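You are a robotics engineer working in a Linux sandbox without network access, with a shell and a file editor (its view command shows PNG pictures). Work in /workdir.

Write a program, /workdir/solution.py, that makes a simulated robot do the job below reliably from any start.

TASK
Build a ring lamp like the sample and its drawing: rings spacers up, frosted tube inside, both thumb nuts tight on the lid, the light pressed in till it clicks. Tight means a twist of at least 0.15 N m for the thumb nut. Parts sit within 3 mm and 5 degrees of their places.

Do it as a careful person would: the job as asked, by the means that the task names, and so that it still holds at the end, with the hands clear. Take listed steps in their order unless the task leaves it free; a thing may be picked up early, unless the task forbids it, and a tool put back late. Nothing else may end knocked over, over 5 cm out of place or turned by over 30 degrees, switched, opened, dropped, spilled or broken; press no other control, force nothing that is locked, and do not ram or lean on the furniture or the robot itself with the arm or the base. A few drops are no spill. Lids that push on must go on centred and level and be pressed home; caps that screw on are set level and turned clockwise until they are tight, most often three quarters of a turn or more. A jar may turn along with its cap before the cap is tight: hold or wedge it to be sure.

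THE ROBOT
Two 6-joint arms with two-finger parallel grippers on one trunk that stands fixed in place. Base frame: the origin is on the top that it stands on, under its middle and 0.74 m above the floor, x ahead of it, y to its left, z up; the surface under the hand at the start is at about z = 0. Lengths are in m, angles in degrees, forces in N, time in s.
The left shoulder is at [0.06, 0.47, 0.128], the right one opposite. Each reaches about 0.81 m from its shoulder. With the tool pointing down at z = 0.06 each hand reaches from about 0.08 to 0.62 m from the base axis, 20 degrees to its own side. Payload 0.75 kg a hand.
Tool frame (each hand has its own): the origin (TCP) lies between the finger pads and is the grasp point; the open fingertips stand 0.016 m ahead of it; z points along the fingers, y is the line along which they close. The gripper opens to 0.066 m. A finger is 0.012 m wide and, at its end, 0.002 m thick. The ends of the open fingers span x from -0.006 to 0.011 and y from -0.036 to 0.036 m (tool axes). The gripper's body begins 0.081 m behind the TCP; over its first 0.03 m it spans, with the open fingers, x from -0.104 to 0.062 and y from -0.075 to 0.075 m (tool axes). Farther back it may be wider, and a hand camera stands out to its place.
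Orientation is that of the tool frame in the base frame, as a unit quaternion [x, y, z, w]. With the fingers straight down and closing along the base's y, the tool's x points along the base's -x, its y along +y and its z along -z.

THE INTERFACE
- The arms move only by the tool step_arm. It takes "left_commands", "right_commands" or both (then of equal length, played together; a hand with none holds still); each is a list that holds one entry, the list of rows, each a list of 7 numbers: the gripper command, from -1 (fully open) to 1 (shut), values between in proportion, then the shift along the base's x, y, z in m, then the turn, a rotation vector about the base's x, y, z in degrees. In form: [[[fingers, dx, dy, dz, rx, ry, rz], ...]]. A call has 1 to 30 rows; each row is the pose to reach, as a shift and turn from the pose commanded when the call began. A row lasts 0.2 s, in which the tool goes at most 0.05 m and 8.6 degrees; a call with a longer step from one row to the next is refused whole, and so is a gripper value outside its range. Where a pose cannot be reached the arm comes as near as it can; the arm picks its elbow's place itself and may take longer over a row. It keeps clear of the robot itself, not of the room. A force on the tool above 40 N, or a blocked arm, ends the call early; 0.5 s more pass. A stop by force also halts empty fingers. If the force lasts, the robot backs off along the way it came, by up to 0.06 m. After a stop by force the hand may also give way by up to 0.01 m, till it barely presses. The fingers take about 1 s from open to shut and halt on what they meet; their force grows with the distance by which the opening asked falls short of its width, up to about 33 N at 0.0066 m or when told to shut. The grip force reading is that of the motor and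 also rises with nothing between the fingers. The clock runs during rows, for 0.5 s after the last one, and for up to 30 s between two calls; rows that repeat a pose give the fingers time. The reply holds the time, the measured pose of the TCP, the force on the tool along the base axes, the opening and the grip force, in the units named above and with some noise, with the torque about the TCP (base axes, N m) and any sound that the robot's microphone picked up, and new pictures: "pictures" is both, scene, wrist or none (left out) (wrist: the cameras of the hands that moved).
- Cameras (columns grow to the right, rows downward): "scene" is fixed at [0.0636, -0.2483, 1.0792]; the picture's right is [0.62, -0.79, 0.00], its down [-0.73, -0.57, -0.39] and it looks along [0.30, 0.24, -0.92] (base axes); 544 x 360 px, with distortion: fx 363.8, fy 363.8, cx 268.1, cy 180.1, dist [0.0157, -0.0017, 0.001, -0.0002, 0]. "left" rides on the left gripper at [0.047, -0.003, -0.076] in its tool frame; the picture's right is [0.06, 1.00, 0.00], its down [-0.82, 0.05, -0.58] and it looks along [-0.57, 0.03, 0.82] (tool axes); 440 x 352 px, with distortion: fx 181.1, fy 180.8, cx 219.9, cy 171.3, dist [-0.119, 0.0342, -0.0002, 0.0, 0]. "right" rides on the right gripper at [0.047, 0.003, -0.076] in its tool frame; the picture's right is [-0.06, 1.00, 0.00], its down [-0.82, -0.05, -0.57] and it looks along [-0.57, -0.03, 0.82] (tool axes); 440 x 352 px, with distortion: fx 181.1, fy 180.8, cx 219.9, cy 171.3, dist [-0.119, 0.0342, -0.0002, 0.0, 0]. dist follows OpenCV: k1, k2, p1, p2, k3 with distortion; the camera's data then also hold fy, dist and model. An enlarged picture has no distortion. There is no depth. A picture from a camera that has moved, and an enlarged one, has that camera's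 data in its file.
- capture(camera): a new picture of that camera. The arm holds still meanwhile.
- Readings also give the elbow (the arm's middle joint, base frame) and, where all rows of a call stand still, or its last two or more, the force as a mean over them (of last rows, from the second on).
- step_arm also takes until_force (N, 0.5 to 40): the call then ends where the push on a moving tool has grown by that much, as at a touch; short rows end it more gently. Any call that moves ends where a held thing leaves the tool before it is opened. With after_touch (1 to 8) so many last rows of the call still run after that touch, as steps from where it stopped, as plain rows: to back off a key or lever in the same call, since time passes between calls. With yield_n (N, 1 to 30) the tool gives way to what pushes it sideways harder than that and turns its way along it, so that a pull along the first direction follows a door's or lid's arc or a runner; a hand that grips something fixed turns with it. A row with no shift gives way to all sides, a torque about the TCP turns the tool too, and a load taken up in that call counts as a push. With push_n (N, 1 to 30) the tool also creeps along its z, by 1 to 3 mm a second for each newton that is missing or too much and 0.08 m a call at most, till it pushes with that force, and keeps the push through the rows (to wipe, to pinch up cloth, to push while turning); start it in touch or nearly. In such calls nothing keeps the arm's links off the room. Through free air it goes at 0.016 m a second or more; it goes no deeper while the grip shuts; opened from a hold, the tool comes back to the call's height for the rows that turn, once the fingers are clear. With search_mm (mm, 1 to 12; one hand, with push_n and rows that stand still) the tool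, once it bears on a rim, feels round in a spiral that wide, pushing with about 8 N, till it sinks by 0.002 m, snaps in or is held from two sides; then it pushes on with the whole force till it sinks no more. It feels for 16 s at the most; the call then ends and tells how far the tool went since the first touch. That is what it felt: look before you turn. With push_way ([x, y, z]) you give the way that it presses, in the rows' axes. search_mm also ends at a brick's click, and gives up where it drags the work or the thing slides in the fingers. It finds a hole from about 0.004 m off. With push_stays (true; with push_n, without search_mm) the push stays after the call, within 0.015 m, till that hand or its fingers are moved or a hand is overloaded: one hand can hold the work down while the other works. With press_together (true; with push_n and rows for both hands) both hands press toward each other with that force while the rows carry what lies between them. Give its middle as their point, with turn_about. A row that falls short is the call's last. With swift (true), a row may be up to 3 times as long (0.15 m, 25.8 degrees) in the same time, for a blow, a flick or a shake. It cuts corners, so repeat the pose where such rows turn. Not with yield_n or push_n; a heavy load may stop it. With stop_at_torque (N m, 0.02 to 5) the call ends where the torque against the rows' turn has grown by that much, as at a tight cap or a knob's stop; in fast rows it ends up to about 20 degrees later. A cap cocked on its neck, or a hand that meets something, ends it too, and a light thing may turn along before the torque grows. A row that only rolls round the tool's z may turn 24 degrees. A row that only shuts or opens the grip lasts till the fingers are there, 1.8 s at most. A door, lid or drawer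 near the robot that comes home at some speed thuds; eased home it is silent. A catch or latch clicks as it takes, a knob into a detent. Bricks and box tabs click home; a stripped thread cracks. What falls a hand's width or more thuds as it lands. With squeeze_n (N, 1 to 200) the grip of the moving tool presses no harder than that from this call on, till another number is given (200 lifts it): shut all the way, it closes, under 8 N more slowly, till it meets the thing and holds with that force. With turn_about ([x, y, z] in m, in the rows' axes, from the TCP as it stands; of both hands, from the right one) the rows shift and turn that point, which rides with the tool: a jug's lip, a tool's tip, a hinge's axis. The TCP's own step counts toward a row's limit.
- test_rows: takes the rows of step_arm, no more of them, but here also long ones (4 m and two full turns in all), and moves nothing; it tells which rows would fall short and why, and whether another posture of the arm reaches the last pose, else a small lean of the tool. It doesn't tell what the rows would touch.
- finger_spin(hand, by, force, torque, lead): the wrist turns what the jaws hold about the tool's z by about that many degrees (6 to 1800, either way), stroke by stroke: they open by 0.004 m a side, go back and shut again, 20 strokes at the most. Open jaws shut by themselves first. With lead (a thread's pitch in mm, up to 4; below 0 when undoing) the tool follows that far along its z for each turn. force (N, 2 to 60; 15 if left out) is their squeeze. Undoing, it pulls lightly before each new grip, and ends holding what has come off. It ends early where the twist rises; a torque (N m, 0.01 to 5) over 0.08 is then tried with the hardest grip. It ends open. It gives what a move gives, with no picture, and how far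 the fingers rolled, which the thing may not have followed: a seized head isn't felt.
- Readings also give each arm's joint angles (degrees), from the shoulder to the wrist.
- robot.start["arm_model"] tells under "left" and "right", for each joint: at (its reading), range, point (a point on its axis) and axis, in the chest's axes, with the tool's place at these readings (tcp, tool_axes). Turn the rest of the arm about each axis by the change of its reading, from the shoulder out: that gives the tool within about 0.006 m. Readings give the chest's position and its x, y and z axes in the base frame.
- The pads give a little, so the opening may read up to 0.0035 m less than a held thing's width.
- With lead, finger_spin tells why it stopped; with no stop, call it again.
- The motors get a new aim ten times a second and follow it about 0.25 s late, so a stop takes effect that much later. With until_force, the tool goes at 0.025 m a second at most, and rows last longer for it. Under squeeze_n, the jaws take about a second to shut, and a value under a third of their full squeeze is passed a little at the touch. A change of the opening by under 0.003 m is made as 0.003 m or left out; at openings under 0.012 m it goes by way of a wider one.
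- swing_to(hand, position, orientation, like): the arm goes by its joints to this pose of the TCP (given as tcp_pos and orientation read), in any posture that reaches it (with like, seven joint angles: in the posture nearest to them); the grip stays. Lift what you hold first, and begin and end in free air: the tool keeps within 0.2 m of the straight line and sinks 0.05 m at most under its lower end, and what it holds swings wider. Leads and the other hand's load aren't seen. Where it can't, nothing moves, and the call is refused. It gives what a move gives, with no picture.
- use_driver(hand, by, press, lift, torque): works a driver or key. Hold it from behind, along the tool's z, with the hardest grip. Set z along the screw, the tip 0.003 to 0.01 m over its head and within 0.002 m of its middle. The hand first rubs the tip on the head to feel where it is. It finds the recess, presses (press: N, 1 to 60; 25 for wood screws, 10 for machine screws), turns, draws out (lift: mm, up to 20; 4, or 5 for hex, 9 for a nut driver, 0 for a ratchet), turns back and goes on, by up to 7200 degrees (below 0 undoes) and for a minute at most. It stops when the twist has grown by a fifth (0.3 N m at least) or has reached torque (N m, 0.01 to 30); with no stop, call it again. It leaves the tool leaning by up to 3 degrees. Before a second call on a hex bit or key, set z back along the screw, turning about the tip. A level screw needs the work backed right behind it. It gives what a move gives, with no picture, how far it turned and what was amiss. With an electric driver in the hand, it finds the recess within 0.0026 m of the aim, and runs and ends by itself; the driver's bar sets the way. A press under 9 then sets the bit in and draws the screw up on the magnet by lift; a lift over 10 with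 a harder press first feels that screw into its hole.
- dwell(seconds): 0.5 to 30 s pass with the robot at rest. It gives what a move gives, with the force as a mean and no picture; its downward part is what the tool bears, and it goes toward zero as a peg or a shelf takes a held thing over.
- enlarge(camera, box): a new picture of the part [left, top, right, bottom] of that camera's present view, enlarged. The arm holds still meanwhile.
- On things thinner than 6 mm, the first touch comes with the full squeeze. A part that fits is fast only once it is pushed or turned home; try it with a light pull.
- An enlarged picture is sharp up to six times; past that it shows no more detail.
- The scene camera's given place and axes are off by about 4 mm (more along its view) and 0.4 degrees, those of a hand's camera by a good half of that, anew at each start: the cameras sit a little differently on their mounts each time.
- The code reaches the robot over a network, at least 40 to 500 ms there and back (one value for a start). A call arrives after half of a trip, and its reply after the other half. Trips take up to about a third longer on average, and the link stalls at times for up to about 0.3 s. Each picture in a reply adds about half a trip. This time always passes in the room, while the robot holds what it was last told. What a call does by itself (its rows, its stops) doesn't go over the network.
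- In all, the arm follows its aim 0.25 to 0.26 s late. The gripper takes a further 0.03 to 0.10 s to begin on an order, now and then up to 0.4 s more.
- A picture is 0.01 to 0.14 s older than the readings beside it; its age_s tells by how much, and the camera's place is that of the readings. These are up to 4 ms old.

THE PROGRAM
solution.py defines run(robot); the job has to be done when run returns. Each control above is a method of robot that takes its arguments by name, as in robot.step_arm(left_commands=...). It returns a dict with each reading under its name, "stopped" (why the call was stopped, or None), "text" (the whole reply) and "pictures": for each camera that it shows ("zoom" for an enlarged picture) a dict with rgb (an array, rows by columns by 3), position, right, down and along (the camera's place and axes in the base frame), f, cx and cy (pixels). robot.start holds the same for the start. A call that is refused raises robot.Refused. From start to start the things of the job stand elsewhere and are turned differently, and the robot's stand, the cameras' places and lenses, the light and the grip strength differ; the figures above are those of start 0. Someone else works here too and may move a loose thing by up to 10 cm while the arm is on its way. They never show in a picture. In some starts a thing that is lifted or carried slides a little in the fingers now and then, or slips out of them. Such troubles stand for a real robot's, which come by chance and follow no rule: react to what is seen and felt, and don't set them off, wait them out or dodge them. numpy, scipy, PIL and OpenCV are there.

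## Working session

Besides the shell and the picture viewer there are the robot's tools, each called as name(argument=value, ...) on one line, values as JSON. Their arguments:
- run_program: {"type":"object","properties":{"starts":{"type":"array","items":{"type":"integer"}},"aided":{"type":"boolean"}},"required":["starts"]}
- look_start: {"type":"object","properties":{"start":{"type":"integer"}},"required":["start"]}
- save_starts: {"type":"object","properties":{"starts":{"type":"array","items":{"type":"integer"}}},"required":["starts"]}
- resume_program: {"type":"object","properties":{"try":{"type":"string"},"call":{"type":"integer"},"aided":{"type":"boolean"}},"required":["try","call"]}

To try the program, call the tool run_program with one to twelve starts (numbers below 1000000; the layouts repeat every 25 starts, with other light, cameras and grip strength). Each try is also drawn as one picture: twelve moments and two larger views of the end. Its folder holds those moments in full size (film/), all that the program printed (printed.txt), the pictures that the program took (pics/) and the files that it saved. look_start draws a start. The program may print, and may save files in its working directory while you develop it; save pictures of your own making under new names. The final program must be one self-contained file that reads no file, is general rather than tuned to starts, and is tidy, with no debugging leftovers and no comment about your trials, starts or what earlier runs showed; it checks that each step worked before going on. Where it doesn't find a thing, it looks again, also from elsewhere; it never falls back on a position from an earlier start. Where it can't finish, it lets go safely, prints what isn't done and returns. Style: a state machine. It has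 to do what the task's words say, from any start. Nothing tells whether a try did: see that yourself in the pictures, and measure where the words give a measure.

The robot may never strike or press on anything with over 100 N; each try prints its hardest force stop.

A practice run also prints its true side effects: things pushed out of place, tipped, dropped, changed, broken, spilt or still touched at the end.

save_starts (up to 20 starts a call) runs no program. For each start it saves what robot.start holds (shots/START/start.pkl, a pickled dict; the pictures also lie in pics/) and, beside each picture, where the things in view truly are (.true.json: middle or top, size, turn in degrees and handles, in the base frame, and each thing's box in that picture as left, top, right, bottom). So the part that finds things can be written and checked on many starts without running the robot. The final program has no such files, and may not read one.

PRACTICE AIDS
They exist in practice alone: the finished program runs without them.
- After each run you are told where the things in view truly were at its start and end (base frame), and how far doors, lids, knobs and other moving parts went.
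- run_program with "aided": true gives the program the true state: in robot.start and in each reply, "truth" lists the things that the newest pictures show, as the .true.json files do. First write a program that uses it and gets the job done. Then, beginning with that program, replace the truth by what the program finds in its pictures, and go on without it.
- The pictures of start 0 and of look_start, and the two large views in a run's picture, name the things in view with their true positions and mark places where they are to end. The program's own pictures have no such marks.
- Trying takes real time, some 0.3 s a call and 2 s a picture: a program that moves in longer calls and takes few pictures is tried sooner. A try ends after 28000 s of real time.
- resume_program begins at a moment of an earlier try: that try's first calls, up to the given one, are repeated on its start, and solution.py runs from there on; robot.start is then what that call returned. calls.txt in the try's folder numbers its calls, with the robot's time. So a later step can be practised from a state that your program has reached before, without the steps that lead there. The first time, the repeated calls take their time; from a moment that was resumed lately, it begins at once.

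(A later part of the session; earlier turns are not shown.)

```bash
cd /workdir; cat src/p4_plan.py
```

```text
# ------------------------------------------------------------ parts and places

@dataclass(eq=False)
class Part:
    """A thing of some kind, and the pose of its top."""
    kind: str
    pose: Pose

    @property
    def middle(self):
        return self.pose.place(-HEIGHT[self.kind] / 2 * UP)

    def overlaps(self, other):
        return apart(self.middle, other.middle) < 0.8 * (RADIUS[self.kind] + RADIUS[other.kind])


def fit_loose(views, kind, pose, radius):
    """The pose of a part that lies on the bench within this distance of a place.

    A single view is a close one. It also tells a ring or a nut that lies upside down.
    """
    if kind == "base":
        pose = seek(views, {"glow": circle(BASE_RADIUS, 72)}, pose, FLAT, radius).pose
        return fit_pose(views, base_outline, pose @ level(0, 0, 0, rod_yaw(views, pose)), FLAT_TURNING)
    if kind in DRUMS and not pose.upright and (kind == "light" or pose.tilt > 30 * DEG):
        return fit_pose(views, body_outline(kind), pose, FLAT_TURNING, radius / 2)
    close, pose = len(views) == 1, pose if pose.upright else pose @ underside(kind)
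    spread = np.array([0.02, 0.02, 0.002, 0.01, 0.01, 1e-6]) if close else FLAT
    if kind in PLATE_RADIUS:
        pose = seek(views, plate_outline(kind), pose, spread, radius).pose
        fit = fit_pose(views, OUTLINES[kind], pose @ level(0, 0, 0, hole_yaw(views, pose)), np.r_[spread[:5], 0.1])
        upside_down = close and kind != "lid" and not shows_spacers(views[0], fit.pose)
    else:
        fit = seek(views, BENCH_OUTLINES[kind], pose, spread, radius)
        back = seek(views, {"colour": NUT_BACK}, fit.pose, spread, 0.004) if close and kind == "nut" else fit
        upside_down = back.count > fit.count + 12
        if kind == "nut" and close: note("back", fit.count, back.count)  # dev
        fit = back if upside_down else fit
    return Fit(fit.pose @ underside(kind), fit.share, fit.count) if upside_down else fit


def fit_fallen(views, kind, pose):
    """The pose of a part that has fallen near a place: a plate may lean on something, the others may lie any way."""
    if kind in PLATE_RADIUS:
        tips = [(0, 0, 0), *(12 * DEG * heading(angle * DEG) for angle in range(0, 360, 60))]
        fits = [fit_pose(views, plate_outline(kind), Pose(pose.p, turn(tip)), FREE, 0.008) for tip in tips]
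    else:
        x, y = blob_middle(views, kind, pose.p)
        middles = [level(x, y, height, angle * DEG) @ Pose(R=turn((tilt * DEG, 0, 0)))
                   for tilt, height in RESTS[kind] for angle in range(0, 360, 20 if tilt % 180 else 360)]
        fits = [fit_pose(views, body_outline(kind), middle @ Pose(HEIGHT[kind] / 2 * UP), FLAT_TURNING,
                         RADIUS[kind] / 3) for middle in middles]
    return max(fits, key=lambda fit: fit.share * (fit.count > 30))


def best_views(views, point):
    return sorted((view for view in views if view.shows(point)), key=lambda view: view.coarseness(point))[:5]


def recognise(views, kinds):
    """The parts of these kinds that stand on the bench, best first."""
    found = []
    for score, kind, pose in detect(views, kinds, least=0.42):
        near = best_views(views, pose.p)
        if near and (score > 0.68 or kind in ("tube", "light")) and not any(map(Part(kind, pose).overlaps, found)):
            fit = fit_loose(near, kind, pose, 0.018 if kind == "light" else 0.004)
            if fit.share > 0.35: note("seen", kind, round(score, 2), pp(fit.pose), round(fit.share, 2), fit.count)  # dev
            if fit.share > {"nut": 0.68, "light": 0.5}.get(kind, 0.55) and fit.count > (60 if kind == "light" else 30):
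                found.append(Part(kind, fit.pose))
    return found


def recognise_fallen(views, kind, known):
    """The parts of a kind that lie in any way, besides the known ones."""
    found = []
    for _, _, pose in detect(views, [kind], NEAR_AREA, 0.55, FALLEN_PATTERNS)[:8]:
        near = best_views(views, pose.p)
        if near and not any(map(Part(kind, pose).overlaps, known + found)):
            fit = fit_fallen(near, kind, pose)
            note("fallen", kind, pp(fit.pose), round(fit.share, 2), fit.count)  # dev
            if fit.share > 0.42 and fit.count > 60 and not any(map(Part(kind, fit.pose).overlaps, found)):
                found.append(Part(kind, fit.pose))
    return found


def fit_held(view, kind, pose):
    """The pose of a part in the fingers.

    One picture hardly tells a nut's height, so that is kept. The tube's lean is told by its far end, seen through it.
    """
    turning, sliding = 0.1 if kind in PLATE_RADIUS else 1e-6, 0.0005 if kind == "nut" else 0.005
    top = seek([view], OUTLINES[kind], pose, [0.01, 0.01, sliding, turning, turning, turning], 0.008)
    if kind != "tube" or not pose.upright:
        return top
    foot = fit_pose([view], {"dark": TUBE_END}, top.pose @ level(0, 0, -TUBE_LENGTH), FLAT, 0.012)
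    axes = turn(cross(top.pose.R[:, 2], unit(top.pose.p - foot.pose.p))) @ top.pose.R
    note("foot", round(foot.share, 2))  # dev
    return Fit(Pose(top.pose.p, axes), top.share, top.count) if foot.share > 0.55 else top


# The lamp's parts in their order, in the axes of the base's top. The rods lie on its x axis.
LID_TOP = len(RING_ORDER) * RING_PITCH + PLATE_THICKNESS
STEPS = [*(Part(kind, level(0, 0, i * RING_PITCH + PLATE_THICKNESS)) for i, kind in enumerate(RING_ORDER)),
         Part("tube", level(0, 0, TUBE_LENGTH)),
         Part("lid", level(0, 0, LID_TOP)),
         *(Part("nut", level(side * ROD_OFFSET, 0, LID_TOP + NUT_HEIGHT)) for side in (1, -1)),
         Part("light", level(0, 0, LID_TOP + LIGHT_HEAD))]


def face_outline(plate):
    """The face of a plate in the lamp. The lowest ring's near rim does not show against the base."""
    face = plate_outline(plate.kind)["glow"]
    return lambda camera: {"glow": face[:, (((camera - face[0]) * face[1]).sum(1) > 0.015) | (plate is not STEPS[0])]}


def lamp_outline(steps):
    """The lamp with these parts on it: its uppermost plate with its spacers, and its rods or the nuts on them."""
    plate = ([Part("base", Pose())] + [step for step in steps if step.kind in PLATE_RADIUS])[-1]
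    nuts = [moved(NUT_FACE, step.pose.p) for step in steps if step.kind == "nut"]
    spacers = [moved(SPACERS, plate.pose.p)] if plate.kind in RING_RADIUS else []
    height, rods = plate.pose.p[2], (1, -1)[len(nuts):]
    tips = [np.array([rod * ROD_OFFSET, 0, ROD_LENGTH - 0.0007]) for rod in rods]

    def outline(camera):
        ends = [moved(drum_border(camera - tip, ROD_RADIUS, min(0.022, tip[2] - height), 12, False), tip)
                for tip in tips]
        details = {"colour": joined(*ends, *nuts, *spacers)}
        if plate.kind == "base":
            return {**base_outline(camera), **details}
        inner, outer = bore_of(plate.kind), PLATE_RADIUS[plate.kind]
        face = circle(outer, 72) if len(steps) == len(STEPS) else face_outline(plate)(camera - height * UP)["glow"]
        return {"glow": joined(moved(face, height * UP), rod_sides(camera, height, inner, outer, rods)), **details}

    return outline


def fit_lamp(views, steps, pose, far=False):
    """The pose of the lamp, which may have been shoved and turned a little, or far."""
    outline = lamp_outline(steps)
    radius, step, swing = (0.11, 0.005, 87) if far else (0.028, 0.002, 39)
    pose = seek(views, outline, pose, FLAT_TURNING, radius, step).pose
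    fits = {angle: fit_pose(views, outline, pose @ level(0, 0, 0, angle * DEG), FLAT_TURNING)
            for angle in range(-swing, swing + 1, 3)}
    return fits[max(fits, key=lambda angle: fits[angle].count - abs(angle) / 3)]


def mouth_of(step):
    """The pose in which a part just touches what it goes onto or into."""
    floor = {"tube": LID_TOP - RING_PITCH, "light": LID_TOP}.get(step.kind, ROD_LENGTH)
    return level(*step.pose.p[:2], floor + HEIGHT[step.kind])


def fit_placed(views, step, lamp):
    """The pose of a part that was left on the lamp, anywhere between its seat and its mouth."""
    outline = face_outline(step) if step.kind in PLATE_RADIUS else OUTLINES[step.kind]
    outline = {"blue": TUBE_END} if step.kind == "tube" else outline
    spread = FREE if step.kind in PLATE_RADIUS else UPRIGHT
    best = Fit(lamp, 0.0, 0)
    for height in np.arange(0, mouth_of(step).p[2] - step.pose.p[2] + 0.004, 0.004):
        fit = fit_pose(views, outline, (lamp @ step.pose).shifted(height * UP), spread)
        best = max(best, fit, key=lambda f: f.count)
        if best.share > 0.65:
            break
    return best


def drum_points(radius, height, step=0.004):
    """Points on the top and the side of a cylinder whose top lies at the origin."""
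    rings = [(r, 0) for r in np.arange(step / 2, radius, step)] + [(radius, z) for z in np.arange(0, height, step)]
    return np.concatenate([circle(r, int(2 * np.pi * r / step) + 3, -z * UP)[0] for r, z in rings])


def points_of(part):
    points = drum_points(RADIUS[part.kind], HEIGHT[part.kind])
    if part.kind == "base":
        rod = drum_points(ROD_RADIUS, ROD_LENGTH)
        points = np.concatenate([points] + [rod + (side * ROD_OFFSET, 0, ROD_LENGTH) for side in (-1, 1)])
    return part.pose.place(points)


def fixture_points():
    """The front of the drawing and of the sample, the drawing's feet, and the robot's own posts."""
    y, z = np.mgrid[-0.25:0.42:0.008, 0.006:0.4:0.008].reshape(2, -1)
    card = y > -0.04
    front = np.c_[np.where(card, 0.542 + 0.45 * (z - 0.086), 0.555), y, z][np.where(card, z > 0.08, z < 0.24)]
    sides = [np.mgrid[0.542:0.63:0.005, y:y + 0.001, 0.006:0.09:0.005].reshape(3, -1).T
             for y in (-0.05, 0.036, 0.044, 0.346, 0.354)]
    posts = [drum_points(radius, height, 0.008) + (x, y, height) for x, y, radius, height in (
        (0, 0, 0.06, 0.4), (0.06, 0.47, 0.06, 0.17), (0.06, -0.47, 0.06, 0.17),
        (0.06, 0.47, 0.1, 0.02), (0.06, -0.47, 0.1, 0.02))]
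    return np.concatenate([front, *sides, *posts])


FIXTURES = fixture_points()


# ------------------------------------------------------------------- planning

HOVER = 0.04


def block(x, y, z):
    return loft((z[0], x, y), (z[1], x, y))


HAND_BODY = [block((-0.023, 0.023), (-0.078, 0.078), (-0.073, -0.1)),
             block((0.02, 0.065), (-0.012, 0.012), (-0.072, -0.095)),
             block((-0.116, 0), (-0.028, 0.028), (-0.096, -0.142)),
             block((-0.042, 0.042), (-0.042, 0.042), (-0.1, -0.23))]


class Shape:
    """Convex bodies that move with the tool."""

    def __init__(self, bodies):
        self.faces = [np.unique(ConvexHull(body).equations.round(6), axis=0) for body in bodies]
        corners = np.concatenate(bodies)
        self.low, self.high = corners.min(0) - 0.02, corners.max(0) + 0.02

    @classmethod
    def of_hand(cls, opening):
        return cls(HAND_BODY + [(part + (0, opening / 2, 0)) * (1, side, 1)
                                for part in FINGER_PARTS for side in (-1, 1)])

    @classmethod
    def of_part(cls, kind, held):
        rim = circle(RADIUS[kind], 16)[0]
        return cls([held.place(np.concatenate([rim, rim - HEIGHT[kind] * UP]))])

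    def clearance(self, way, points):
        """How near the bodies come to the points on a way of straight lines (0.02 m at most)."""
        least = 0.02
        for start, end in zip(way, way[1:] or way):
            for place in np.linspace(start.p, end.p, int(np.linalg.norm(end.p - start.p) / 0.015) + 2):
                local = (points - place) @ start.R
                local = local[((local > self.low) & (local < self.high)).all(1)]
                for faces in self.faces if len(local) else []:
                    least = min(least, (local @ faces[:, :3].T + faces[:, 3]).max(1).min())
                if least < 0:
                    return least
        return least


@dataclass
class Grasp:
    """The tool's pose in a part's axes, the width that it grips, and how little it is liked."""
    tool: Pose
    width: float
    cost: float

    @property
    def opening(self):
        """Those that lean far are for tight places."""
        return min(self.width + (0.018 if self.tool.tilt < 48 * DEG else 0.011), FULL_OPENING)

    @property
    def from_below(self):
        return self.tool.R[2, 2] > 0


def leaning(lean):
    """The tool's axes, closing along x and leaning about it, and how far its tips then reach below the TCP."""
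    return turn((lean, 0, 0)) @ turn(np.pi / 2 * UP) @ DOWN, FINGERTIP * np.cos(lean) + 0.006 * abs(np.sin(lean))


def grasps_for(kind):
    """Plates are taken by their wall, best astride a rod hole; the other parts from outside."""
    grasps = []
    if kind in PLATE_RADIUS:
        inner, outer = bore_of(kind), PLATE_RADIUS[kind]
        for angle, flip, lean in itertools.product(range(-75, 91, 15), (0, np.pi), (-45, *range(-40, 41, 10), 45)):
            axes, tips = leaning(lean * DEG)
            tool = Pose((0, -(FINGERTIP - 0.004) * axes[1, 2], tips - PLATE_THICKNESS + 0.001), axes)
            tool = level(0, 0, 0, angle * DEG) @ level((inner + outer) / 2, 0, 0, flip) @ tool
            grasps.append(Grasp(tool, outer - inner, abs(angle) / 60 + (lean / 20) ** 2))
    else:
        depth, liked = {"tube": (0.018, -30), "nut": (0.0135, 0), "light": (0.017, 0)}[kind]
        for lean in range(-60, 61, 5):
            axes, tips = leaning(lean * DEG)
            tool = Pose((0, -(axes @ (PAD_MIDDLE, 0, FINGERTIP - 0.008))[1], tips - depth), axes)
            grasps.append(Grasp(tool, 2 * RADIUS[kind], ((lean - liked) / 15) ** 2))
    return sorted(grasps, key=lambda grasp: grasp.cost)


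GRASPS = {step.kind: grasps_for(step.kind) for step in STEPS}
GRASPS_FROM_BELOW = {kind: [Grasp(underside(kind) @ grasp.tool, grasp.width, grasp.cost) for grasp in grasps]
                     for kind, grasps in GRASPS.items()}


def turns_of(kind, pose):
    """The poses of a part that look alike."""
    return [pose @ level(0, 0, 0, angle * DEG) for angle in range(0, 360, 180 if kind in PLATE_RADIUS else 15)]


def raised(pose, height):
    return Pose((*pose.p[:2], max(height, pose.p[2])), pose.R)


def strain(arm, poses):
    """How awkward the arm stands in these poses; infinite where it can't."""
    worst = 0.0
    for pose in poses:
        q = arm.chain.joints_for(pose)
        if q is None:
            return np.inf
        worst = max(worst, (max(50 * DEG - q[2], 0) / (25 * DEG)) ** 2 + 0.3 * (q[5] / np.pi) ** 2 + (q[3] / 2) ** 2)
    return worst


def crowding(gap):
    return np.inf if gap < 0.002 else 2 * (max(0.012 - gap, 0) / 0.01) ** 2


@dataclass
class Route:
    """Where a part lies or goes, the tool's way from there up to a safe height, its cost and how it sets out."""
    pose: Pose
    way: list
    cost: float
    back: np.ndarray = field(default_factory=UP.copy)


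NO_ROUTE = Route(Pose(), [], np.inf)


def route_from_bench(arm, kind, poses, grasp, obstacles):
    """The best way to take a part off the bench with this grasp, or to set it down there.

    It sets out straight up or, from under something, backward along the fingers.
    """
    hand, load = Shape.of_hand(grasp.opening), Shape.of_part(kind, grasp.tool.inverse())
    obstacles = obstacles[np.linalg.norm(obstacles - poses[0].p, axis=1) < 0.4]
    best = NO_ROUTE
    for slanting, pose in itertools.product((False, True), poses):
        tool = pose @ grasp.tool
        if tool.R[2, 2] > -0.45 or (kind in DRUMS and abs(tool.R[2, 1]) > 0.13) or (slanting and best.cost < 2):
            continue
        back = -tool.R[:, 2] if slanting else UP
        above = tool.shifted(HOVER * back)
        if tool.place(np.concatenate(HAND_BODY))[:, 2].min() < 0.012 or strain(arm, [above]) >= best.cost:
            continue
        near = slanting + crowding(hand.clearance([tool, above], obstacles))
        for pull in (0, 0.025, 0.05, 0.075, 0.1) if near < best.cost else ():
            clear = above.shifted(pull * unit((back if slanting else arm.chain.shoulder - tool.p) * (1, 0.5, 0)))
            way = [clear, raised(clear, SAFE_HEIGHT + max(tool.p[2] - 0.02, 0))]
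            cost = near + 4 * pull + strain(arm, [tool, *way])
            if (cost < best.cost and load.clearance(way, obstacles) > 0.006
                    and hand.clearance([above, *way], obstacles) > 0.006):
                best = Route(pose, way, cost, back)
    return best


def route_to_lamp(arm, step, lamp, grasp, obstacles):
    """The best way to bring a part over its place in the lamp, by way of a pose from which that place shows."""
    hand, best = Shape.of_hand(grasp.width + 0.012), NO_ROUTE
    depth = min(mouth_of(step).p[2] - step.pose.p[2] - 0.008, 0.08 if step.kind == "tube" else 0.02)
    for mouth in turns_of(step.kind, lamp @ mouth_of(step)):
        tool = mouth @ grasp.tool
        way = [tool.shifted((ROD_LENGTH + 0.025 + HEIGHT[step.kind] - mouth_of(step).p[2]) * UP)]
        if step.kind == "tube":
            way.append(way[0].shifted(0.11 * unit((arm.chain.shoulder - tool.p) * (1, 1, 0))))
        elif step.kind not in PLATE_RADIUS:
            way.append(way[0].shifted(-1.5 * RADIUS[step.kind] * unit(tool.R[:, 0] * (1, 1, 0))))
        cost = strain(arm, way)
        if cost < best.cost:
            cost += crowding(hand.clearance([tool.shifted(-depth * UP), tool], obstacles))
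        if cost < best.cost:
            best = Route(mouth, way, cost)
    return best


@dataclass(eq=False)
class Plan:
    arm: Arm
    part: Part
    grasp: Grasp
    source: Route
    target: Route
    doubt: float

    @property
    def cost(self):
        return self.grasp.cost + self.source.cost + self.target.cost + self.doubt

    @property
    def to_lamp(self):
        return self.target.pose.p[2] > BASE_TOP + ROD_LENGTH and not self.grasp.from_below


def upright_over(arm, point, contact, elbow=30 * DEG):
    """The most upright pose, with the elbow bent this much, that brings a point of the tool to a point of the room."""
    bearing = np.arctan2(*(point - arm.chain.shoulder)[1::-1])
    for lean in range(30):
        axes = turn(bearing * UP) @ turn((0, -lean * DEG, 0)) @ DOWN
        q = arm.chain.joints_for(Pose(point - axes @ contact, axes))
        if q is not None and q[2] > elbow:
            break
    return Pose(point - axes @ contact, axes)


def viewpoint(arm, point, azimuth, tip, distance):
    """The tool's pose that shows a point clear of the fingers, seen from this bearing and this far off the vertical."""
    axes = turn(azimuth * UP) @ turn((0, tip - 22 * DEG, 0)) @ turn(np.pi * UP) @ DOWN
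    camera = point + distance * (np.sin(tip) * heading(azimuth) + np.cos(tip) * UP)
    return Pose(camera - axes @ arm.chain.mount.p, axes)
```

```bash
cd /workdir; sed -n 1,310p src/p5_job.py
```

```text
# -------------------------------------------------------------------- the job

# Where the hands look from: x, y to the arm's own side, z, and yaw, roll and pitch in degrees.
STATIONS = [(0.26, 0.33, 0.22, 60, -25, -25), (0.26, 0.15, 0.22, 60, 25, -25), (0.26, 0.02, 0.25, 60, -15, 15),
            (0.32, 0.05, 0.23, 0, 0, 0), (0.20, 0.19, 0.22, 15, -25, 25), (0.28, 0.25, 0.20, -60, 25, -25),
            (0.36, 0.11, 0.25, -120, 25, -25), (0.25, 0.04, 0.25, -150, -25, -25), (0.28, 0.24, 0.20, -165, 25, -25),
            (0.38, 0.33, 0.19, -135, -15, 25), (0.30, 0.45, 0.22, -30, 10, 20), (0.38, 0.42, 0.22, 0, 0, 0),
            (0.24, 0.52, 0.30, 70, 0, 0), (0.38, 0.50, 0.30, 165, 0, 0), (0.39, 0.14, 0.24, 170, 0, -20)]
PARKING, WAITING = (0.27, 0.40, 0.25), (0.25, 0.25, 0.3)
MEETING = (0.25, 0.0, 0.3)  # where one hand passes a part to the other
PATIENCE = 45  # so many states may pass before the next part has to sit in its place
LEAST_SHARE = 0.5
ELBOW_ROOM = 0.19
SPOTS = list(itertools.product(np.arange(0.16, 0.47, 0.02), np.arange(-0.46, 0.47, 0.02)))
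NUT_GRIP, NUT_OPENING = np.array([0.001, 0, 0.0085]), 0.038
NUT_STROKE = 140 * DEG   # how far the wrist rolls to either side
NUT_STIFFNESS = 0.26     # N m for each radian past the seat
TIGHT_TWIST = 0.2        # N m; the 0.15 that is asked for, with a margin
ACROSS = np.array([1, 1, 0, 1, 1, 1])  # all of a twist but its height


def search_offset(count):
    """A small shift and turn, wider the more tries have failed."""
    size = np.sqrt(max(count - 1, 0) / 8)
    return size * np.r_[0.0012 * heading(2.4 * count), 0, 0, DEG * np.sin(1.7 * count)]


class Job:
    """The state machine. Each state is a method that returns the next one."""

    def __init__(self, robot):
        self.robot = robot
        self.arms = [Arm(robot, hand) for hand in HANDS]
        self.loose = []            # the parts on the bench
        self.lamp = None           # the pose of the base's top
        self.lamp_seen_by = None   # the arm that measured it last
        self.done = 0              # how many parts sit in their places
        self.plan = None           # how the present part is moved
        self.held = None           # its pose in the tool's axes while it is held
        self.at_lamp = False       # whether it has been taken to the lamp
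        self.fastened = False      # whether it has been tightened or pressed home
        self.hanging = None        # where it was seen above its seat
        self.bias = np.zeros(6)    # what is added to the aim in its strokes
        self.failed = []           # the plans for it that came to nothing
        self.tours = 0
        self.patience = PATIENCE

    def run(self):
        state = self.survey
        state = getattr(self, "first", state)  # dev
        while state and self.patience > 0:
            self.patience -= 1
            state = self.attempt(state)
        if state:
            self.attempt(self.recover)
        if self.done < len(STEPS):
            print("Not done: these parts are not in place:", ", ".join(step.kind for step in STEPS[self.done:]))

    def attempt(self, state):
        enter(self, state)  # dev
        try:
            return state()
        except (Setback, self.robot.Refused) as setback:
            print(f"Setback: {setback}")
            note("SETBACK", setback)  # dev
            self.failed += [self.plan] if self.plan and self.plan not in self.failed else []
            return self.recover

    # What is known of the bench.

    @property
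    def step(self):
        return STEPS[self.done]

    @property
    def seat(self):
        return self.lamp @ self.step.pose

    @property
    def built(self):
        return [Part("base", self.lamp)] + [Part(s.kind, self.lamp @ s.pose) for s in STEPS[:self.done]]

    @property
    def lamp_points(self):
        return np.concatenate([points_of(part) for part in self.built])

    def obstacles(self, but):
        return np.concatenate([FIXTURES] + [points_of(part) for part in self.built + self.loose if part is not but])

    # Looking.

    def tour(self):
        """Look over the bench with one hand after the other, each time from other places."""
        shift, sightings = min(self.tours, 1) * 0.02 * heading(2.4 * self.tours), []
        self.tours += 1
        for arm in self.arms:
            for station in STATIONS:
                pose = arm.station(*station)
                view = arm.look_from(pose.shifted(shift) if strain(arm, [pose.shifted(shift)]) < np.inf else pose)
                sightings.append(Sighting(arm.chain, view.q, view, {}))
            self.park(arm)
        return sightings

    def take_stock(self, views):
        """Note the loose parts that the pictures show, and the base while it is bare."""
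        for view in views if self.done else ():
            view.hide(self.lamp_points)
        found = recognise(views, {step.kind for step in STEPS[self.done:]} | (set() if self.done else {"base"}))
        self.loose = [part for part in found if part.kind != "base"]
        if not self.done:
            base = next((part.pose for part in found if part.kind == "base"), None)
            if not base:
                raise Setback("the base is not to be seen")
            self.lamp = base if base.R[1, 0] > 0 else base @ level(0, 0, 0, np.pi)

    def look_at_lamp(self, steps):
        """Two pictures of the lamp's top from different sides."""
        arm = self.plan.arm
        top = self.lamp.place(max((step.pose.p[2] for step in steps if step.kind != "tube"), default=0) * UP)
        bearing = np.arctan2(*(arm.chain.shoulder - top)[1::-1])
        arm.ask_opening(FULL_OPENING)
        views = []
        for side in (-1, 1):
            poses = [viewpoint(arm, top, bearing + side * arm.side * swing * DEG, tip * DEG, distance)
                     for swing in (40, 25, 10) for tip in (30, 40, 50) for distance in (0.17, 0.2, 0.23, 0.27, 0.3)]
            poses = (pose for pose in poses if pose.p[2] > SAFE_HEIGHT + 0.005 and strain(arm, [pose]) < np.inf)
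            views.append(arm.look_from(next(poses, arm.station(*STATIONS[2]))))
        return views

    def locate_lamp(self, views, *choices):
        """Measure where the lamp stands with one of these sets of parts on it. Tells whether it was seen so."""
        best = Fit(self.lamp, 0.0, 0)
        for far, steps in itertools.product((False, True), choices):
            fit = fit_lamp(views, steps, self.lamp, far)
            note("lamp", self.lamp.twist_to(fit.pose) * U, round(fit.share, 2), fit.count, tr(self, "x"), round(fit.pose.yaw / DEG - 180, 1))  # dev
            for i, v in enumerate(views): overlay(f"lamp{self.done}_{i}", v, [(lamp_outline(steps), fit.pose)])  # dev
            best = fit if fit.share > best.share and fit.count > 100 else best
            if best.share > LEAST_SHARE:
                break
        if best.share > 0.42:
            self.lamp_seen_by = self.plan.arm if apart(best.pose.p, self.lamp.p) < 0.03 else None
            self.lamp = best.pose
        return best.share > 0.42

    def measure(self, view):
        """See how the part lies in the fingers, and leave it out of the picture."""
        kind = self.plan.part.kind
        fit = fit_held(view, kind, view.tool @ self.held)
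        note("in hand", (view.tool @ self.held).twist_to(fit.pose) * U, round(fit.share, 2), fit.count)  # dev
        overlay(f"held{self.done}", view, [(OUTLINES[kind], fit.pose)] + [(TUBE_END, fit.pose @ level(0, 0, -TUBE_LENGTH))] * (kind == "tube"))  # dev
        if fit.share < 0.4:
            raise Setback(f"the {kind} is not seen in the fingers")
        self.held = view.tool.inverse() @ fit.pose
        view.hide(fit.pose.place(drum_points(RADIUS[kind] + 0.002, HEIGHT[kind])))
        return view

    # Planning.

    def best_plan(self, parts, destination, grasps=GRASPS):
        """The cheapest way to take one of these parts to where destination(arm, part, grasp) leads, or None."""
        plans = []
        for part, arm in itertools.product(parts, self.arms):
            obstacles = self.obstacles(but=part)
            for grasp in grasps[part.kind]:
                if any(plan.cost < grasp.cost for plan in plans):
                    break
                source = route_from_bench(arm, part.kind, turns_of(part.kind, part.pose), grasp, obstacles)
                target = destination(arm, part, grasp) if source.way else source
                doubt = sum(0.3 + (plan.grasp is grasp) for plan in self.failed if plan.arm is arm)
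                plans += [Plan(arm, part, grasp, source, target, doubt)] if target.way else []
        return min(plans, key=lambda plan: plan.cost, default=None)

    def to_lamp(self, arm, part, grasp):
        if not part.pose.upright or grasp.cost > 3.9:
            return NO_ROUTE
        return route_to_lamp(arm, self.step, self.lamp, grasp, self.lamp_points)

    def to_other_hand(self, arm, part, grasp):
        """The route to where the part's top faces the other hand."""
        hand, obstacles, best = Shape.of_hand(grasp.opening), self.obstacles(but=part), NO_ROUTE
        for angle in range(0, 360, 45):
            pose = Pose(MEETING, turn((arm.side * np.pi / 2, 0, 0)) @ turn(angle * DEG * UP))
            way = [pose @ grasp.tool]
            cost = strain(arm, way) + crowding(hand.clearance(way, obstacles))
            best = Route(pose, way, cost) if cost < best.cost else best
        return best

    def to_free_spot(self, arm, part, grasp):
        """The route to the roomiest place in this arm's reach, best clear of the lamp and of far parts' ways out."""
        obstacles = self.obstacles(but=part)
        lanes = [points_of(other) - (0.1, 0, 0) for other in self.loose if other.pose.p[0] > 0.48 and other is not part]
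        for reach, berth, taken in ((0.45, ELBOW_ROOM + 0.02, [obstacles, *lanes]), (0.54, 0.15, [obstacles])):
            spots = np.array([spot for spot in SPOTS
                              if 0.25 < apart(spot, arm.chain.shoulder) < reach and apart(spot, self.lamp.p) > berth])
            room = cKDTree(np.concatenate(taken)[:, :2]).query(spots)[0] - RADIUS[part.kind]
            poses = turns_of(part.kind, level(*spots[np.argmax(room)], HEIGHT[part.kind]))
            route = route_from_bench(arm, part.kind, poses, grasp, obstacles) if room.max() > 0.02 else NO_ROUTE
            if route.way or (part.kind == "light" and part.pose.upright):
                break
        return route

    # Handling.

    def park(self, arm):
        arm.ask_opening(FULL_OPENING)
        if apart(arm.tool.p, arm.station(*PARKING).p) > 0.02:
            arm.travel(arm.station(*PARKING), speed=0.2)
            arm.swing(arm.joints(arm.station(*PARKING)))

    def make_way(self):
        for arm in self.arms:
            if arm is not self.plan.arm:
                self.park(arm)

    def set_down(self, route):
        """Stand the held part on the bench and draw the hand away."""
        arm, target, back = self.plan.arm, route.pose @ self.held.inverse(), route.back
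        arm.travel(*route.way[::-1], target.shifted(HOVER * back), target.shifted(0.015 * back))
        arm.settle(target.shifted(0.015 * back), 0.003, 2)
        arm.slide((target.p[2] - 0.002 - arm.tool.p[2]) / back[2] * back)
        arm.set_fingers(self.plan.grasp.opening)
        self.held, self.at_lamp = None, False
        arm.slide(HOVER * back)
        arm.move(*route.way)

    def mouth(self):
        """Where the present part meets the lamp, turned as planned."""
        return min(turns_of(self.step.kind, self.lamp @ mouth_of(self.step)),
                   key=lambda pose: np.linalg.norm(pose.twist_to(self.plan.target.pose)))

    def stroke(self, mouth, end, lift=0.0, **options):
        """Lower the held part to this height over its mouth, after lifting it if asked. Returns how it then lies."""
        arm = self.plan.arm
        target = mouth @ self.held.inverse()
        start = arm.chain.actual(arm.goal).p[2] - target.p[2] + lift
        aims = [arm.aim.shifted(lift * UP)] * 2 if lift else []
        for height in np.linspace(start, end, int(abs(start - end) / 0.003) + 2)[0 if lift else 1:]:
            arm.goal = arm.chain.solve(target.shifted(height * UP), arm.goal, bounded=False)[0]
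            aims.append(arm.aim_for(arm.goal).nudged(self.bias))
        arm.play(aims + aims[-1:], **options)
        miss = mouth.twist_to(arm.tool @ self.held)
        note("stroke", round(end * 1e3, 1), round(lift * 1e3), miss * U, self.bias * U, arm.force)  # dev
        return miss

    def take_aim(self, mouth):
        """Learn in free air by how much the arm misses when it comes down."""
        self.bias = np.zeros(6)
        for gain, lift in ((0.9, 0), (0.6, 0.014)):
            self.bias -= gain * (self.stroke(mouth, 0.009, lift) - (0, 0, 0.009, 0, 0, 0))

    def enter(self, mouth, depth):
        """Feel the held part into its mouth by light strokes, till it sinks by half this depth."""
        arm = self.plan.arm
        self.take_aim(mouth)
        for tried in range(9 if self.step.kind == "tube" else 18):
            if tried % 3 == 2:
                arm.slide(0.02 * UP, rest=2, pictures="wrist")
                self.measure(arm.view())
            aim = mouth.nudged(search_offset(tried))
            miss = self.stroke(aim, -depth, 0.02 * (tried > 0 and tried % 3 != 2))
            if miss[2] > -depth / 2 and abs(miss[2]) > 0.001 and np.hypot(*miss[:2]) < 0.0015:
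                self.bias[2] = max(self.bias[2] - max(miss[2], 0.003), -0.01)
                miss = self.stroke(aim, -depth)
            if miss[2] < -depth / 2:
                return miss
            self.bias -= 0.6 * miss * ACROSS
        raise Setback(f"the {self.step.kind} does not go in")

    def floor(self, mouth, held):
        """How far below its mouth the hand can follow a part that it holds so."""
        hand, lamp = Shape.of_hand(self.plan.grasp.width + 0.012), self.lamp_points
        floor = self.step.pose.p[2] - mouth_of(self.step).p[2]
        while floor < 0 and hand.clearance([mouth.shifted(floor * UP) @ held.inverse()], lamp) < 0.003:
            floor += 0.001
        return floor

    def take_hold(self, plan, target, pose, back=UP):
        """Come in from just behind the target and shut the fingers on the part that lies in this pose."""
        arm, grasp = plan.arm, plan.grasp
        arm.settle(target.shifted(0.02 * back), 0.002, 3)
        arm.slide(((target.p - arm.tool.p) @ back + 0.003) * back)
        arm.settle(target, 0.0015, 3)
        arm.set_fingers(0, squeeze_n=25 if plan.part.kind == "tube" else 200)
        note("opening", arm.opening, round(grasp.width, 4), target.twist_to(arm.tool) * U)  # dev
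        if abs(arm.opening - grasp.width) > 0.005:
            arm.set_fingers(grasp.opening)
            arm.slide(HOVER * back)
            return False
        self.plan, self.held = plan, arm.tool.inverse() @ pose
        self.held.p[1] = grasp.tool.inverse().p[1]
        return True

    def let_go(self):
        arm = self.plan.arm
        arm.set_fingers(self.plan.grasp.width + 0.012)
        self.held = None
        arm.rise(SAFE_HEIGHT)

    def grip_nut(self, nut):
        """Centre the fingers on a nut by the last picture and shut them. Its pose is brought up to date."""
        arm = self.plan.arm
        fit = seek([arm.view()], OUTLINES["nut"], nut.pose, [0.01, 0.01, 0.0015, 1e-6, 1e-6, 1e-6], 0.012)
        note("nut", self.seat.twist_to(fit.pose)[:3] * 1e3, round(fit.share, 2), tr(self))  # dev
        overlay(f"nut{self.done}", arm.view(), [(OUTLINES["nut"], fit.pose)])  # dev
        if fit.share < LEAST_SHARE:
            raise Setback("the nut is not seen on its rod")
        nut.pose, point = fit.pose, np.r_[fit.pose.p[:2], self.seat.p[2] - 0.002]
        axes = turn(cross(arm.tool.R[:, 2], upright_over(arm, point, NUT_GRIP).R[:, 2])) @ arm.tool.R
        arm.settle(Pose(point - axes @ NUT_GRIP, axes), 0.001, 4)
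        arm.ease(0, squeeze_n=200)
```

```bash
cd /workdir; sed -n 311,620p src/p5_job.py
```

```text
        return abs(arm.opening - 2 * NUT_RADIUS) < 0.004

    def turn_nut(self, twists, friction):
        """Make one stroke, in turns that get shorter as the twists grow. Tells whether the nut is tight.

        The hand bears lightly on the nut, so that its thread takes and the lamp keeps still. Where the lamp
        turns along all the same, a lesser twist that is felt again and again will do. The stroke ends as soon
        as the opening tells that the fingers ride up on the nut's corners or slide off it.
        """
        arm, angle = self.plan.arm, -NUT_STROKE
        arm.move(arm.tool.shifted(-0.008 * UP))
        narrowest = arm.opening
        while angle < NUT_STROKE - 3 * DEG and 2 * NUT_RADIUS - 0.0032 < arm.opening < narrowest + 0.0006:
            narrowest = min(narrowest, arm.opening)
            angle += np.clip((TIGHT_TWIST - max(twists, default=0)) / NUT_STIFFNESS, 5 * DEG, 40 * DEG)
            twists.append(arm.roll(min(angle, NUT_STROKE)) - friction)
            note("   twist", round(angle / DEG), round(twists[-1], 2), round(friction, 3), arm.opening, round(arm.tool.place(NUT_GRIP)[2] * 1e3 - self.seat.p[2] * 1e3, 1), [t[1] for t in tr(self)])  # dev
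            if np.sum(np.greater(twists, TIGHT_TWIST)) >= 3 or np.sum(np.greater(twists, 0.85 * TIGHT_TWIST)) >= 7:
                return True
        return False

    # The states.

    def survey(self):
        """Learn the arms' errors and find the parts."""
        for arm in self.arms:
            arm.chain.errors = np.zeros(len(Chain.SPREAD))
            arm.swing(arm.joints(arm.station(*PARKING)))
        sightings = self.tour()
        share = calibrate([arm.chain for arm in self.arms], sightings)
        note("calibration", share, *[arm.chain.errors[:6] / DEG for arm in self.arms])  # dev
        if share < 0.7:
            raise Setback("the arms' errors could not be learnt")
        self.take_stock([s.view for s in sightings])
        return self.choose

    def search(self):
        """Find the loose parts anew, also those that have fallen."""
        views = [s.view for s in self.tour()]
        self.take_stock(views)
        for kind in Counter(step.kind for step in STEPS[self.done:]) - Counter(part.kind for part in self.loose):
            known = [part for part in self.loose if kind in DRUMS or part.kind == kind]
            self.loose += recognise_fallen(views, kind, known)
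        return self.choose

    def choose(self):
        """Choose the next part, the arm and the grasp.

        A light that the growing lamp would wall in, a part that lies badly or one that is in the way
        is first moved to a free spot. One whose top can't be reached goes there by way of the other hand.
        """
        if self.done == len(STEPS):
            return self.finish
        parts = [part for part in self.loose if part.kind == self.step.kind]
        if not parts:
            self.patience -= PATIENCE // 4
            raise Setback(f"no {self.step.kind} is to be seen")
        walled_in = [part for part in self.loose if part.kind == "light" and self.done < 4
                     and (apart(part.pose.p, self.lamp.p) < ELBOW_ROOM or part.pose.p[0] > FAR_X)]
        neighbours = [other for other in self.loose if apart(other.pose.p, parts[0].pose.p) < 0.2]
        plan = (self.best_plan(walled_in, self.to_free_spot) or self.best_plan(parts, self.to_lamp)
                or self.best_plan(parts, self.to_free_spot)
                or self.best_plan(parts, self.to_other_hand, GRASPS_FROM_BELOW)
                or self.best_plan(neighbours, self.to_free_spot))
        if not plan:
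            raise Setback(f"the {self.step.kind} lies where no hand can take it")
        self.plan, self.fastened = plan, False
        note("plan", plan.arm.hand, plan.part.kind, pp(plan.grasp.tool), plan.target.pose.p, np.array([plan.grasp.cost, plan.source.cost, plan.target.cost]))  # dev
        self.make_way()
        return self.inspect if plan.to_lamp and self.lamp_seen_by is not plan.arm else self.pick

    def inspect(self):
        """Measure where the lamp stands, with the arm that is to bring the next part."""
        steps = STEPS[:self.done]
        if not self.locate_lamp(self.look_at_lamp(steps), steps):
            raise Setback("the lamp is not to be seen")
        return self.pick if self.lamp_seen_by else self.choose

    def pick(self):
        """Look at the part twice on the way down, take it and lift it."""
        arm, part, grasp, source = self.plan.arm, self.plan.part, self.plan.grasp, self.plan.source
        arm.ask_opening(grasp.opening)
        pose = source.pose
        arm.travel(*source.way[::-1], (pose @ grasp.tool).shifted(HOVER * source.back), rest=3, pictures="wrist")
        for closer in (True, False):
            fit = fit_loose([arm.view()], part.kind, pose, 0.008)
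            note("before", pose.twist_to(fit.pose) * U, round(fit.share, 2), fit.count)  # dev
            overlay(f"look{self.done}", arm.view(), [(OUTLINES[part.kind] if fit.pose.upright or part.kind not in DRUMS else body_outline(part.kind), fit.pose)])  # dev
            if fit.share < (LEAST_SHARE if pose.upright else 0.35):
                arm.move(*source.way)
                raise Setback(f"the {part.kind} is not where it was")
            if np.linalg.norm(pose.twist_to(fit.pose)[3:]) > 6 * DEG:
                arm.move(*source.way)
                part.pose = fit.pose
                return self.choose
            pose = fit.pose
            if closer:
                arm.move((pose @ grasp.tool).shifted(0.02 * source.back), rest=3, pictures="wrist")
        if not self.take_hold(self.plan, pose @ grasp.tool, pose, source.back):
            arm.move(*source.way)
            raise Setback(f"the fingers did not close on the {part.kind}")
        self.loose.remove(part)
        arm.slide(0.02 * source.back)
        arm.move(*source.way)
        return self.hand_over if grasp.from_below else self.bring if self.plan.to_lamp else self.shift

    def hand_over(self):
        """Pass a part that is held from below to the other hand, which takes it by its top, crosswise."""
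        giver, part, opening = self.plan.arm, self.plan.part, self.plan.grasp.opening
        taker = next(arm for arm in self.arms if arm is not giver)
        giver.travel(giver.station(*WAITING), *self.plan.target.way)
        options = [(grasp.cost + strain(taker, [pose @ grasp.tool]), pose, grasp)
                   for pose in turns_of(part.kind, giver.tool @ self.held) for grasp in GRASPS[part.kind]
                   if grasp.cost < 2 and abs((pose @ grasp.tool).R[:, 1] @ giver.tool.R[:, 1]) < 0.14]
        _, pose, grasp = min(options, key=lambda option: option[0])
        back, route = pose.R[:, 2], self.to_free_spot(taker, part, grasp)
        if not route.way:
            raise Setback(f"there is no room to set the {part.kind} down")
        taker.ask_opening(grasp.opening)
        taker.travel(taker.station(*WAITING), (pose @ grasp.tool).shifted(2 * HOVER * back))
        for gap in (HOVER, 0.02):
            taker.move((pose @ grasp.tool).shifted(gap * back), rest=3, pictures="wrist")
            fit = fit_held(taker.view(), part.kind, pose)
            note("offered", pose.twist_to(fit.pose) * U, round(fit.share, 2), fit.count, giver.q / DEG, taker.q / DEG)  # dev
            overlay(f"offered", taker.view(), [(OUTLINES[part.kind], fit.pose)])  # dev
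            pose = fit.pose if fit.share > 0.4 else pose
        if not self.take_hold(Plan(taker, part, grasp, route, route, 0), pose @ grasp.tool, pose, back):
            raise Setback(f"the other hand did not close on the {part.kind}")
        giver.set_fingers(opening)
        for arm in (giver, taker):
            arm.slide(2 * HOVER * back * (1 if arm is taker else -1))
            arm.travel(arm.station(*WAITING))
        self.make_way()
        return self.shift

    def shift(self):
        """Set the part down on its free spot."""
        arm, route = self.plan.arm, self.plan.target
        self.measure(arm.look_from(route.way[-1]))
        self.set_down(route)
        self.loose.append(Part(self.plan.part.kind, route.pose))
        return self.choose

    def bring(self):
        """Carry the part over its place and measure it in the hand, with the lamp where that shows beside it."""
        arm, kind, way = self.plan.arm, self.step.kind, self.plan.target.way
        self.at_lamp, arm.snapped = True, False
        view = self.measure(arm.look_from(way[-1]))
        if kind in PLATE_RADIUS:
            return self.thread
        fit = fit_pose([view], lamp_outline(STEPS[:self.done]), self.lamp, FLAT)
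        note("lamp", self.lamp.twist_to(fit.pose) * U, round(fit.share, 2), fit.count)  # dev
        overlay(f"beside{self.done}", view, [(lamp_outline(STEPS[:self.done]), fit.pose)])  # dev
        if fit.share > LEAST_SHARE and fit.count > 30:
            self.lamp = fit.pose
        if kind == "nut":
            tip = level(*self.seat.p[:2], BASE_TOP + ROD_LENGTH)
            fit = fit_pose([view], {"colour": ROD_END}, tip, FLAT, 0.003)
            note("tip", (fit.pose.p - tip.p) * 1e3, round(fit.share, 2))  # dev
            self.lamp = self.lamp.shifted((fit.share > 0.6) * (fit.pose.p - tip.p))
        arm.move(way[0])
        return self.sink if kind == "tube" else self.set_on

    def thread(self):
        """Thread a ring or the lid onto the rods, and lower it as far as the hand can follow."""
        arm, mouth = self.plan.arm, self.mouth()
        self.enter(mouth, 0.007)
        self.stroke(mouth, self.floor(mouth, self.held), pictures="wrist")
        self.measure(arm.view())
        miss = mouth.twist_to(arm.tool @ self.held)
        if np.hypot(*miss[:2]) > 0.004 or np.hypot(*miss[3:5]) > 5 * DEG:
            raise Setback(f"the {self.step.kind} is not on both rods")
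        self.let_go()
        return self.check

    def sink(self):
        """Lower the tube through the rings. Where its foot lands on one, lift it and try a little aside."""
        aim = mouth = self.mouth()
        floor, stalls = self.floor(mouth, self.held), 0
        miss, height = self.enter(mouth, 0.008), -0.008
        while miss[2] > floor + 0.001 and stalls < 24:
            self.bias -= 0.6 * miss * ACROSS
            before, height = miss[2], height - 0.006
            miss = self.stroke(aim, height)
            if before - miss[2] < 0.0015:
                stalls, height = stalls + 1, height + 0.009
                aim = mouth.shifted(0.0008 * heading(2.4 * stalls))
                miss = self.stroke(aim, height, 0.02)
        if miss[2] > -0.05:
            raise Setback("the tube catches on a ring")
        self.let_go()
        return self.check

    def reseat(self):
        """Take hold of a plate or the tube that hangs above its seat, and lower it anew."""
        arm, grasp, mouth = self.plan.arm, self.plan.grasp, self.mouth()
        pose = Pose(self.hanging, mouth.R)
        target = raised(pose, mouth.p[2] + self.floor(mouth, grasp.tool.inverse())) @ grasp.tool
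        arm.ask_opening(grasp.width + 0.012)
        arm.travel(raised(target.shifted(HOVER * UP), SAFE_HEIGHT), target.shifted(0.02 * UP))
        if self.take_hold(self.plan, target, pose):
            aim = mouth.shifted(0.001 * heading(2.4 * self.patience))
            self.stroke(aim, self.floor(mouth, self.held), 0.02 * (self.step.kind == "tube"))
        self.let_go()
        return self.check

    def set_on(self):
        """Set a nut on the tip of its rod, or the light into the lid."""
        self.enter(self.mouth(), 0.0045)
        self.let_go()
        return self.screw if self.step.kind == "nut" else self.press

    def screw(self):
        """Run the nut down its rod stroke by stroke, till it sits on the lid and the wrist feels it tight."""
        arm = self.plan.arm = min(self.arms, key=lambda arm: (round(apart(arm.chain.shoulder, self.seat.p), 2),
                                                              arm is not self.plan.arm))
        nut, frictions, twists = Part("nut", self.seat.shifted(0.004 * UP)), [], []

        def above(height):
            return upright_over(arm, np.r_[nut.pose.p[:2], self.seat.p[2] + height], NUT_GRIP)

        note("lean", round(above(0).tilt / DEG), arm.hand)  # dev
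        self.make_way()
        arm.ask_opening(NUT_OPENING)
        arm.travel(above(0.045), above(0.02))
        arm.settle(above(0.02), 0.002, 3)
        arm.slide((self.seat.p[2] + 0.001 - arm.tool.place(NUT_GRIP)[2]) * UP)
        arm.ease(NUT_OPENING)
        self.fastened = False
        while not self.fastened and len(frictions) < 14:
            frictions.append(arm.roll(-NUT_STROKE, pictures="wrist"))
            gripped = self.grip_nut(nut)
            low = nut.pose.p[2] < self.seat.p[2] + 0.0016
            self.fastened = gripped and self.turn_nut(twists if low else [], np.median(frictions)) and low
            arm.ease(NUT_OPENING)
            nut.pose = level(*arm.tool.place(NUT_GRIP)[:2], nut.pose.p[2])
        arm.move(above(0.02), above(0.045))
        arm.swing(arm.goal)
        return self.check

    def press(self):
        """Press the light home with two fingertips beside its spot."""
        arm, tips = self.plan.arm, np.array([PAD_MIDDLE, 0, FINGERTIP])
        pose = upright_over(arm, self.seat.p + 0.02 * UP, tips, 45 * DEG)
        arm.ask_opening(0.02)
        arm.move(pose.shifted(0.02 * UP))
        arm.settle(pose, 0.001)
        for force in (12, 20, 29):
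            arm.play([arm.aim] * 15, push_n=force, push_way=[0, 0, -1])
            note("pressed", force, (arm.tool.place(tips) - self.seat.p) * 1e3, arm.force, arm.snapped)  # dev
            if arm.snapped:
                break
        self.fastened = arm.snapped or self.patience < PATIENCE / 2
        arm.goal, arm.aim = arm.q, arm.aim_for(arm.q)
        arm.rise(SAFE_HEIGHT + 0.02)
        arm.swing(arm.goal)
        return self.check

    def check(self):
        """See whether the part sits in its place, and fasten it again where it does not."""
        kind, steps = self.step.kind, STEPS[:self.done + 1]
        views = self.look_at_lamp(steps)
        self.locate_lamp(views, steps, steps[:-1])
        fit = fit_placed(views, self.step, self.lamp)
        miss = self.seat.twist_to(fit.pose)
        note("placed", miss * U, round(fit.share, 2), fit.count)  # dev
        overlay(f"placed{self.done}", views[0], [(OUTLINES[kind], fit.pose)])  # dev
        there = fit.share > LEAST_SHARE and np.hypot(*miss[:2]) < 0.006
        seated = (there and np.hypot(*miss[:2]) < 0.003 and fit.pose.tilt < 4 * DEG
                  and -0.005 < miss[2] < (0.005 if kind == "tube" else 0.0025))
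        if there and kind in ("nut", "light") and not (seated and self.fastened):
            return self.screw if kind == "nut" else self.press
        if there and not seated and miss[2] > 0:
            self.hanging = fit.pose.p
            return self.reseat
        self.at_lamp = False
        if not seated:
            raise Setback(f"the {kind} is not in its place")
        self.done, self.patience, self.failed = self.done + 1, PATIENCE, []
        return self.choose

    def recover(self):
        """Draw the hands back, and return what they hold to the bench."""
        self.lamp_seen_by = None
        for arm in self.arms:
            if self.held and arm is self.plan.arm and arm.opening > 0.008:
                arm.rise(self.plan.target.way[-1].p[2])
                arm.swing(arm.goal)
                with suppress(Setback):
                    view = arm.look_from(self.plan.source.way[-1])
                    if not self.plan.grasp.from_below:
                        self.measure(view)
                self.set_down(self.plan.source)
            else:
                arm.set_fingers(arm.opening + 0.012, 4)
                arm.rise(SAFE_HEIGHT)
                arm.swing(arm.goal)
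            self.park(arm)
        self.held = None
        return self.check if self.at_lamp else self.search if self.lamp else self.survey

    def finish(self):
        for arm in self.arms:
            self.park(arm)
```

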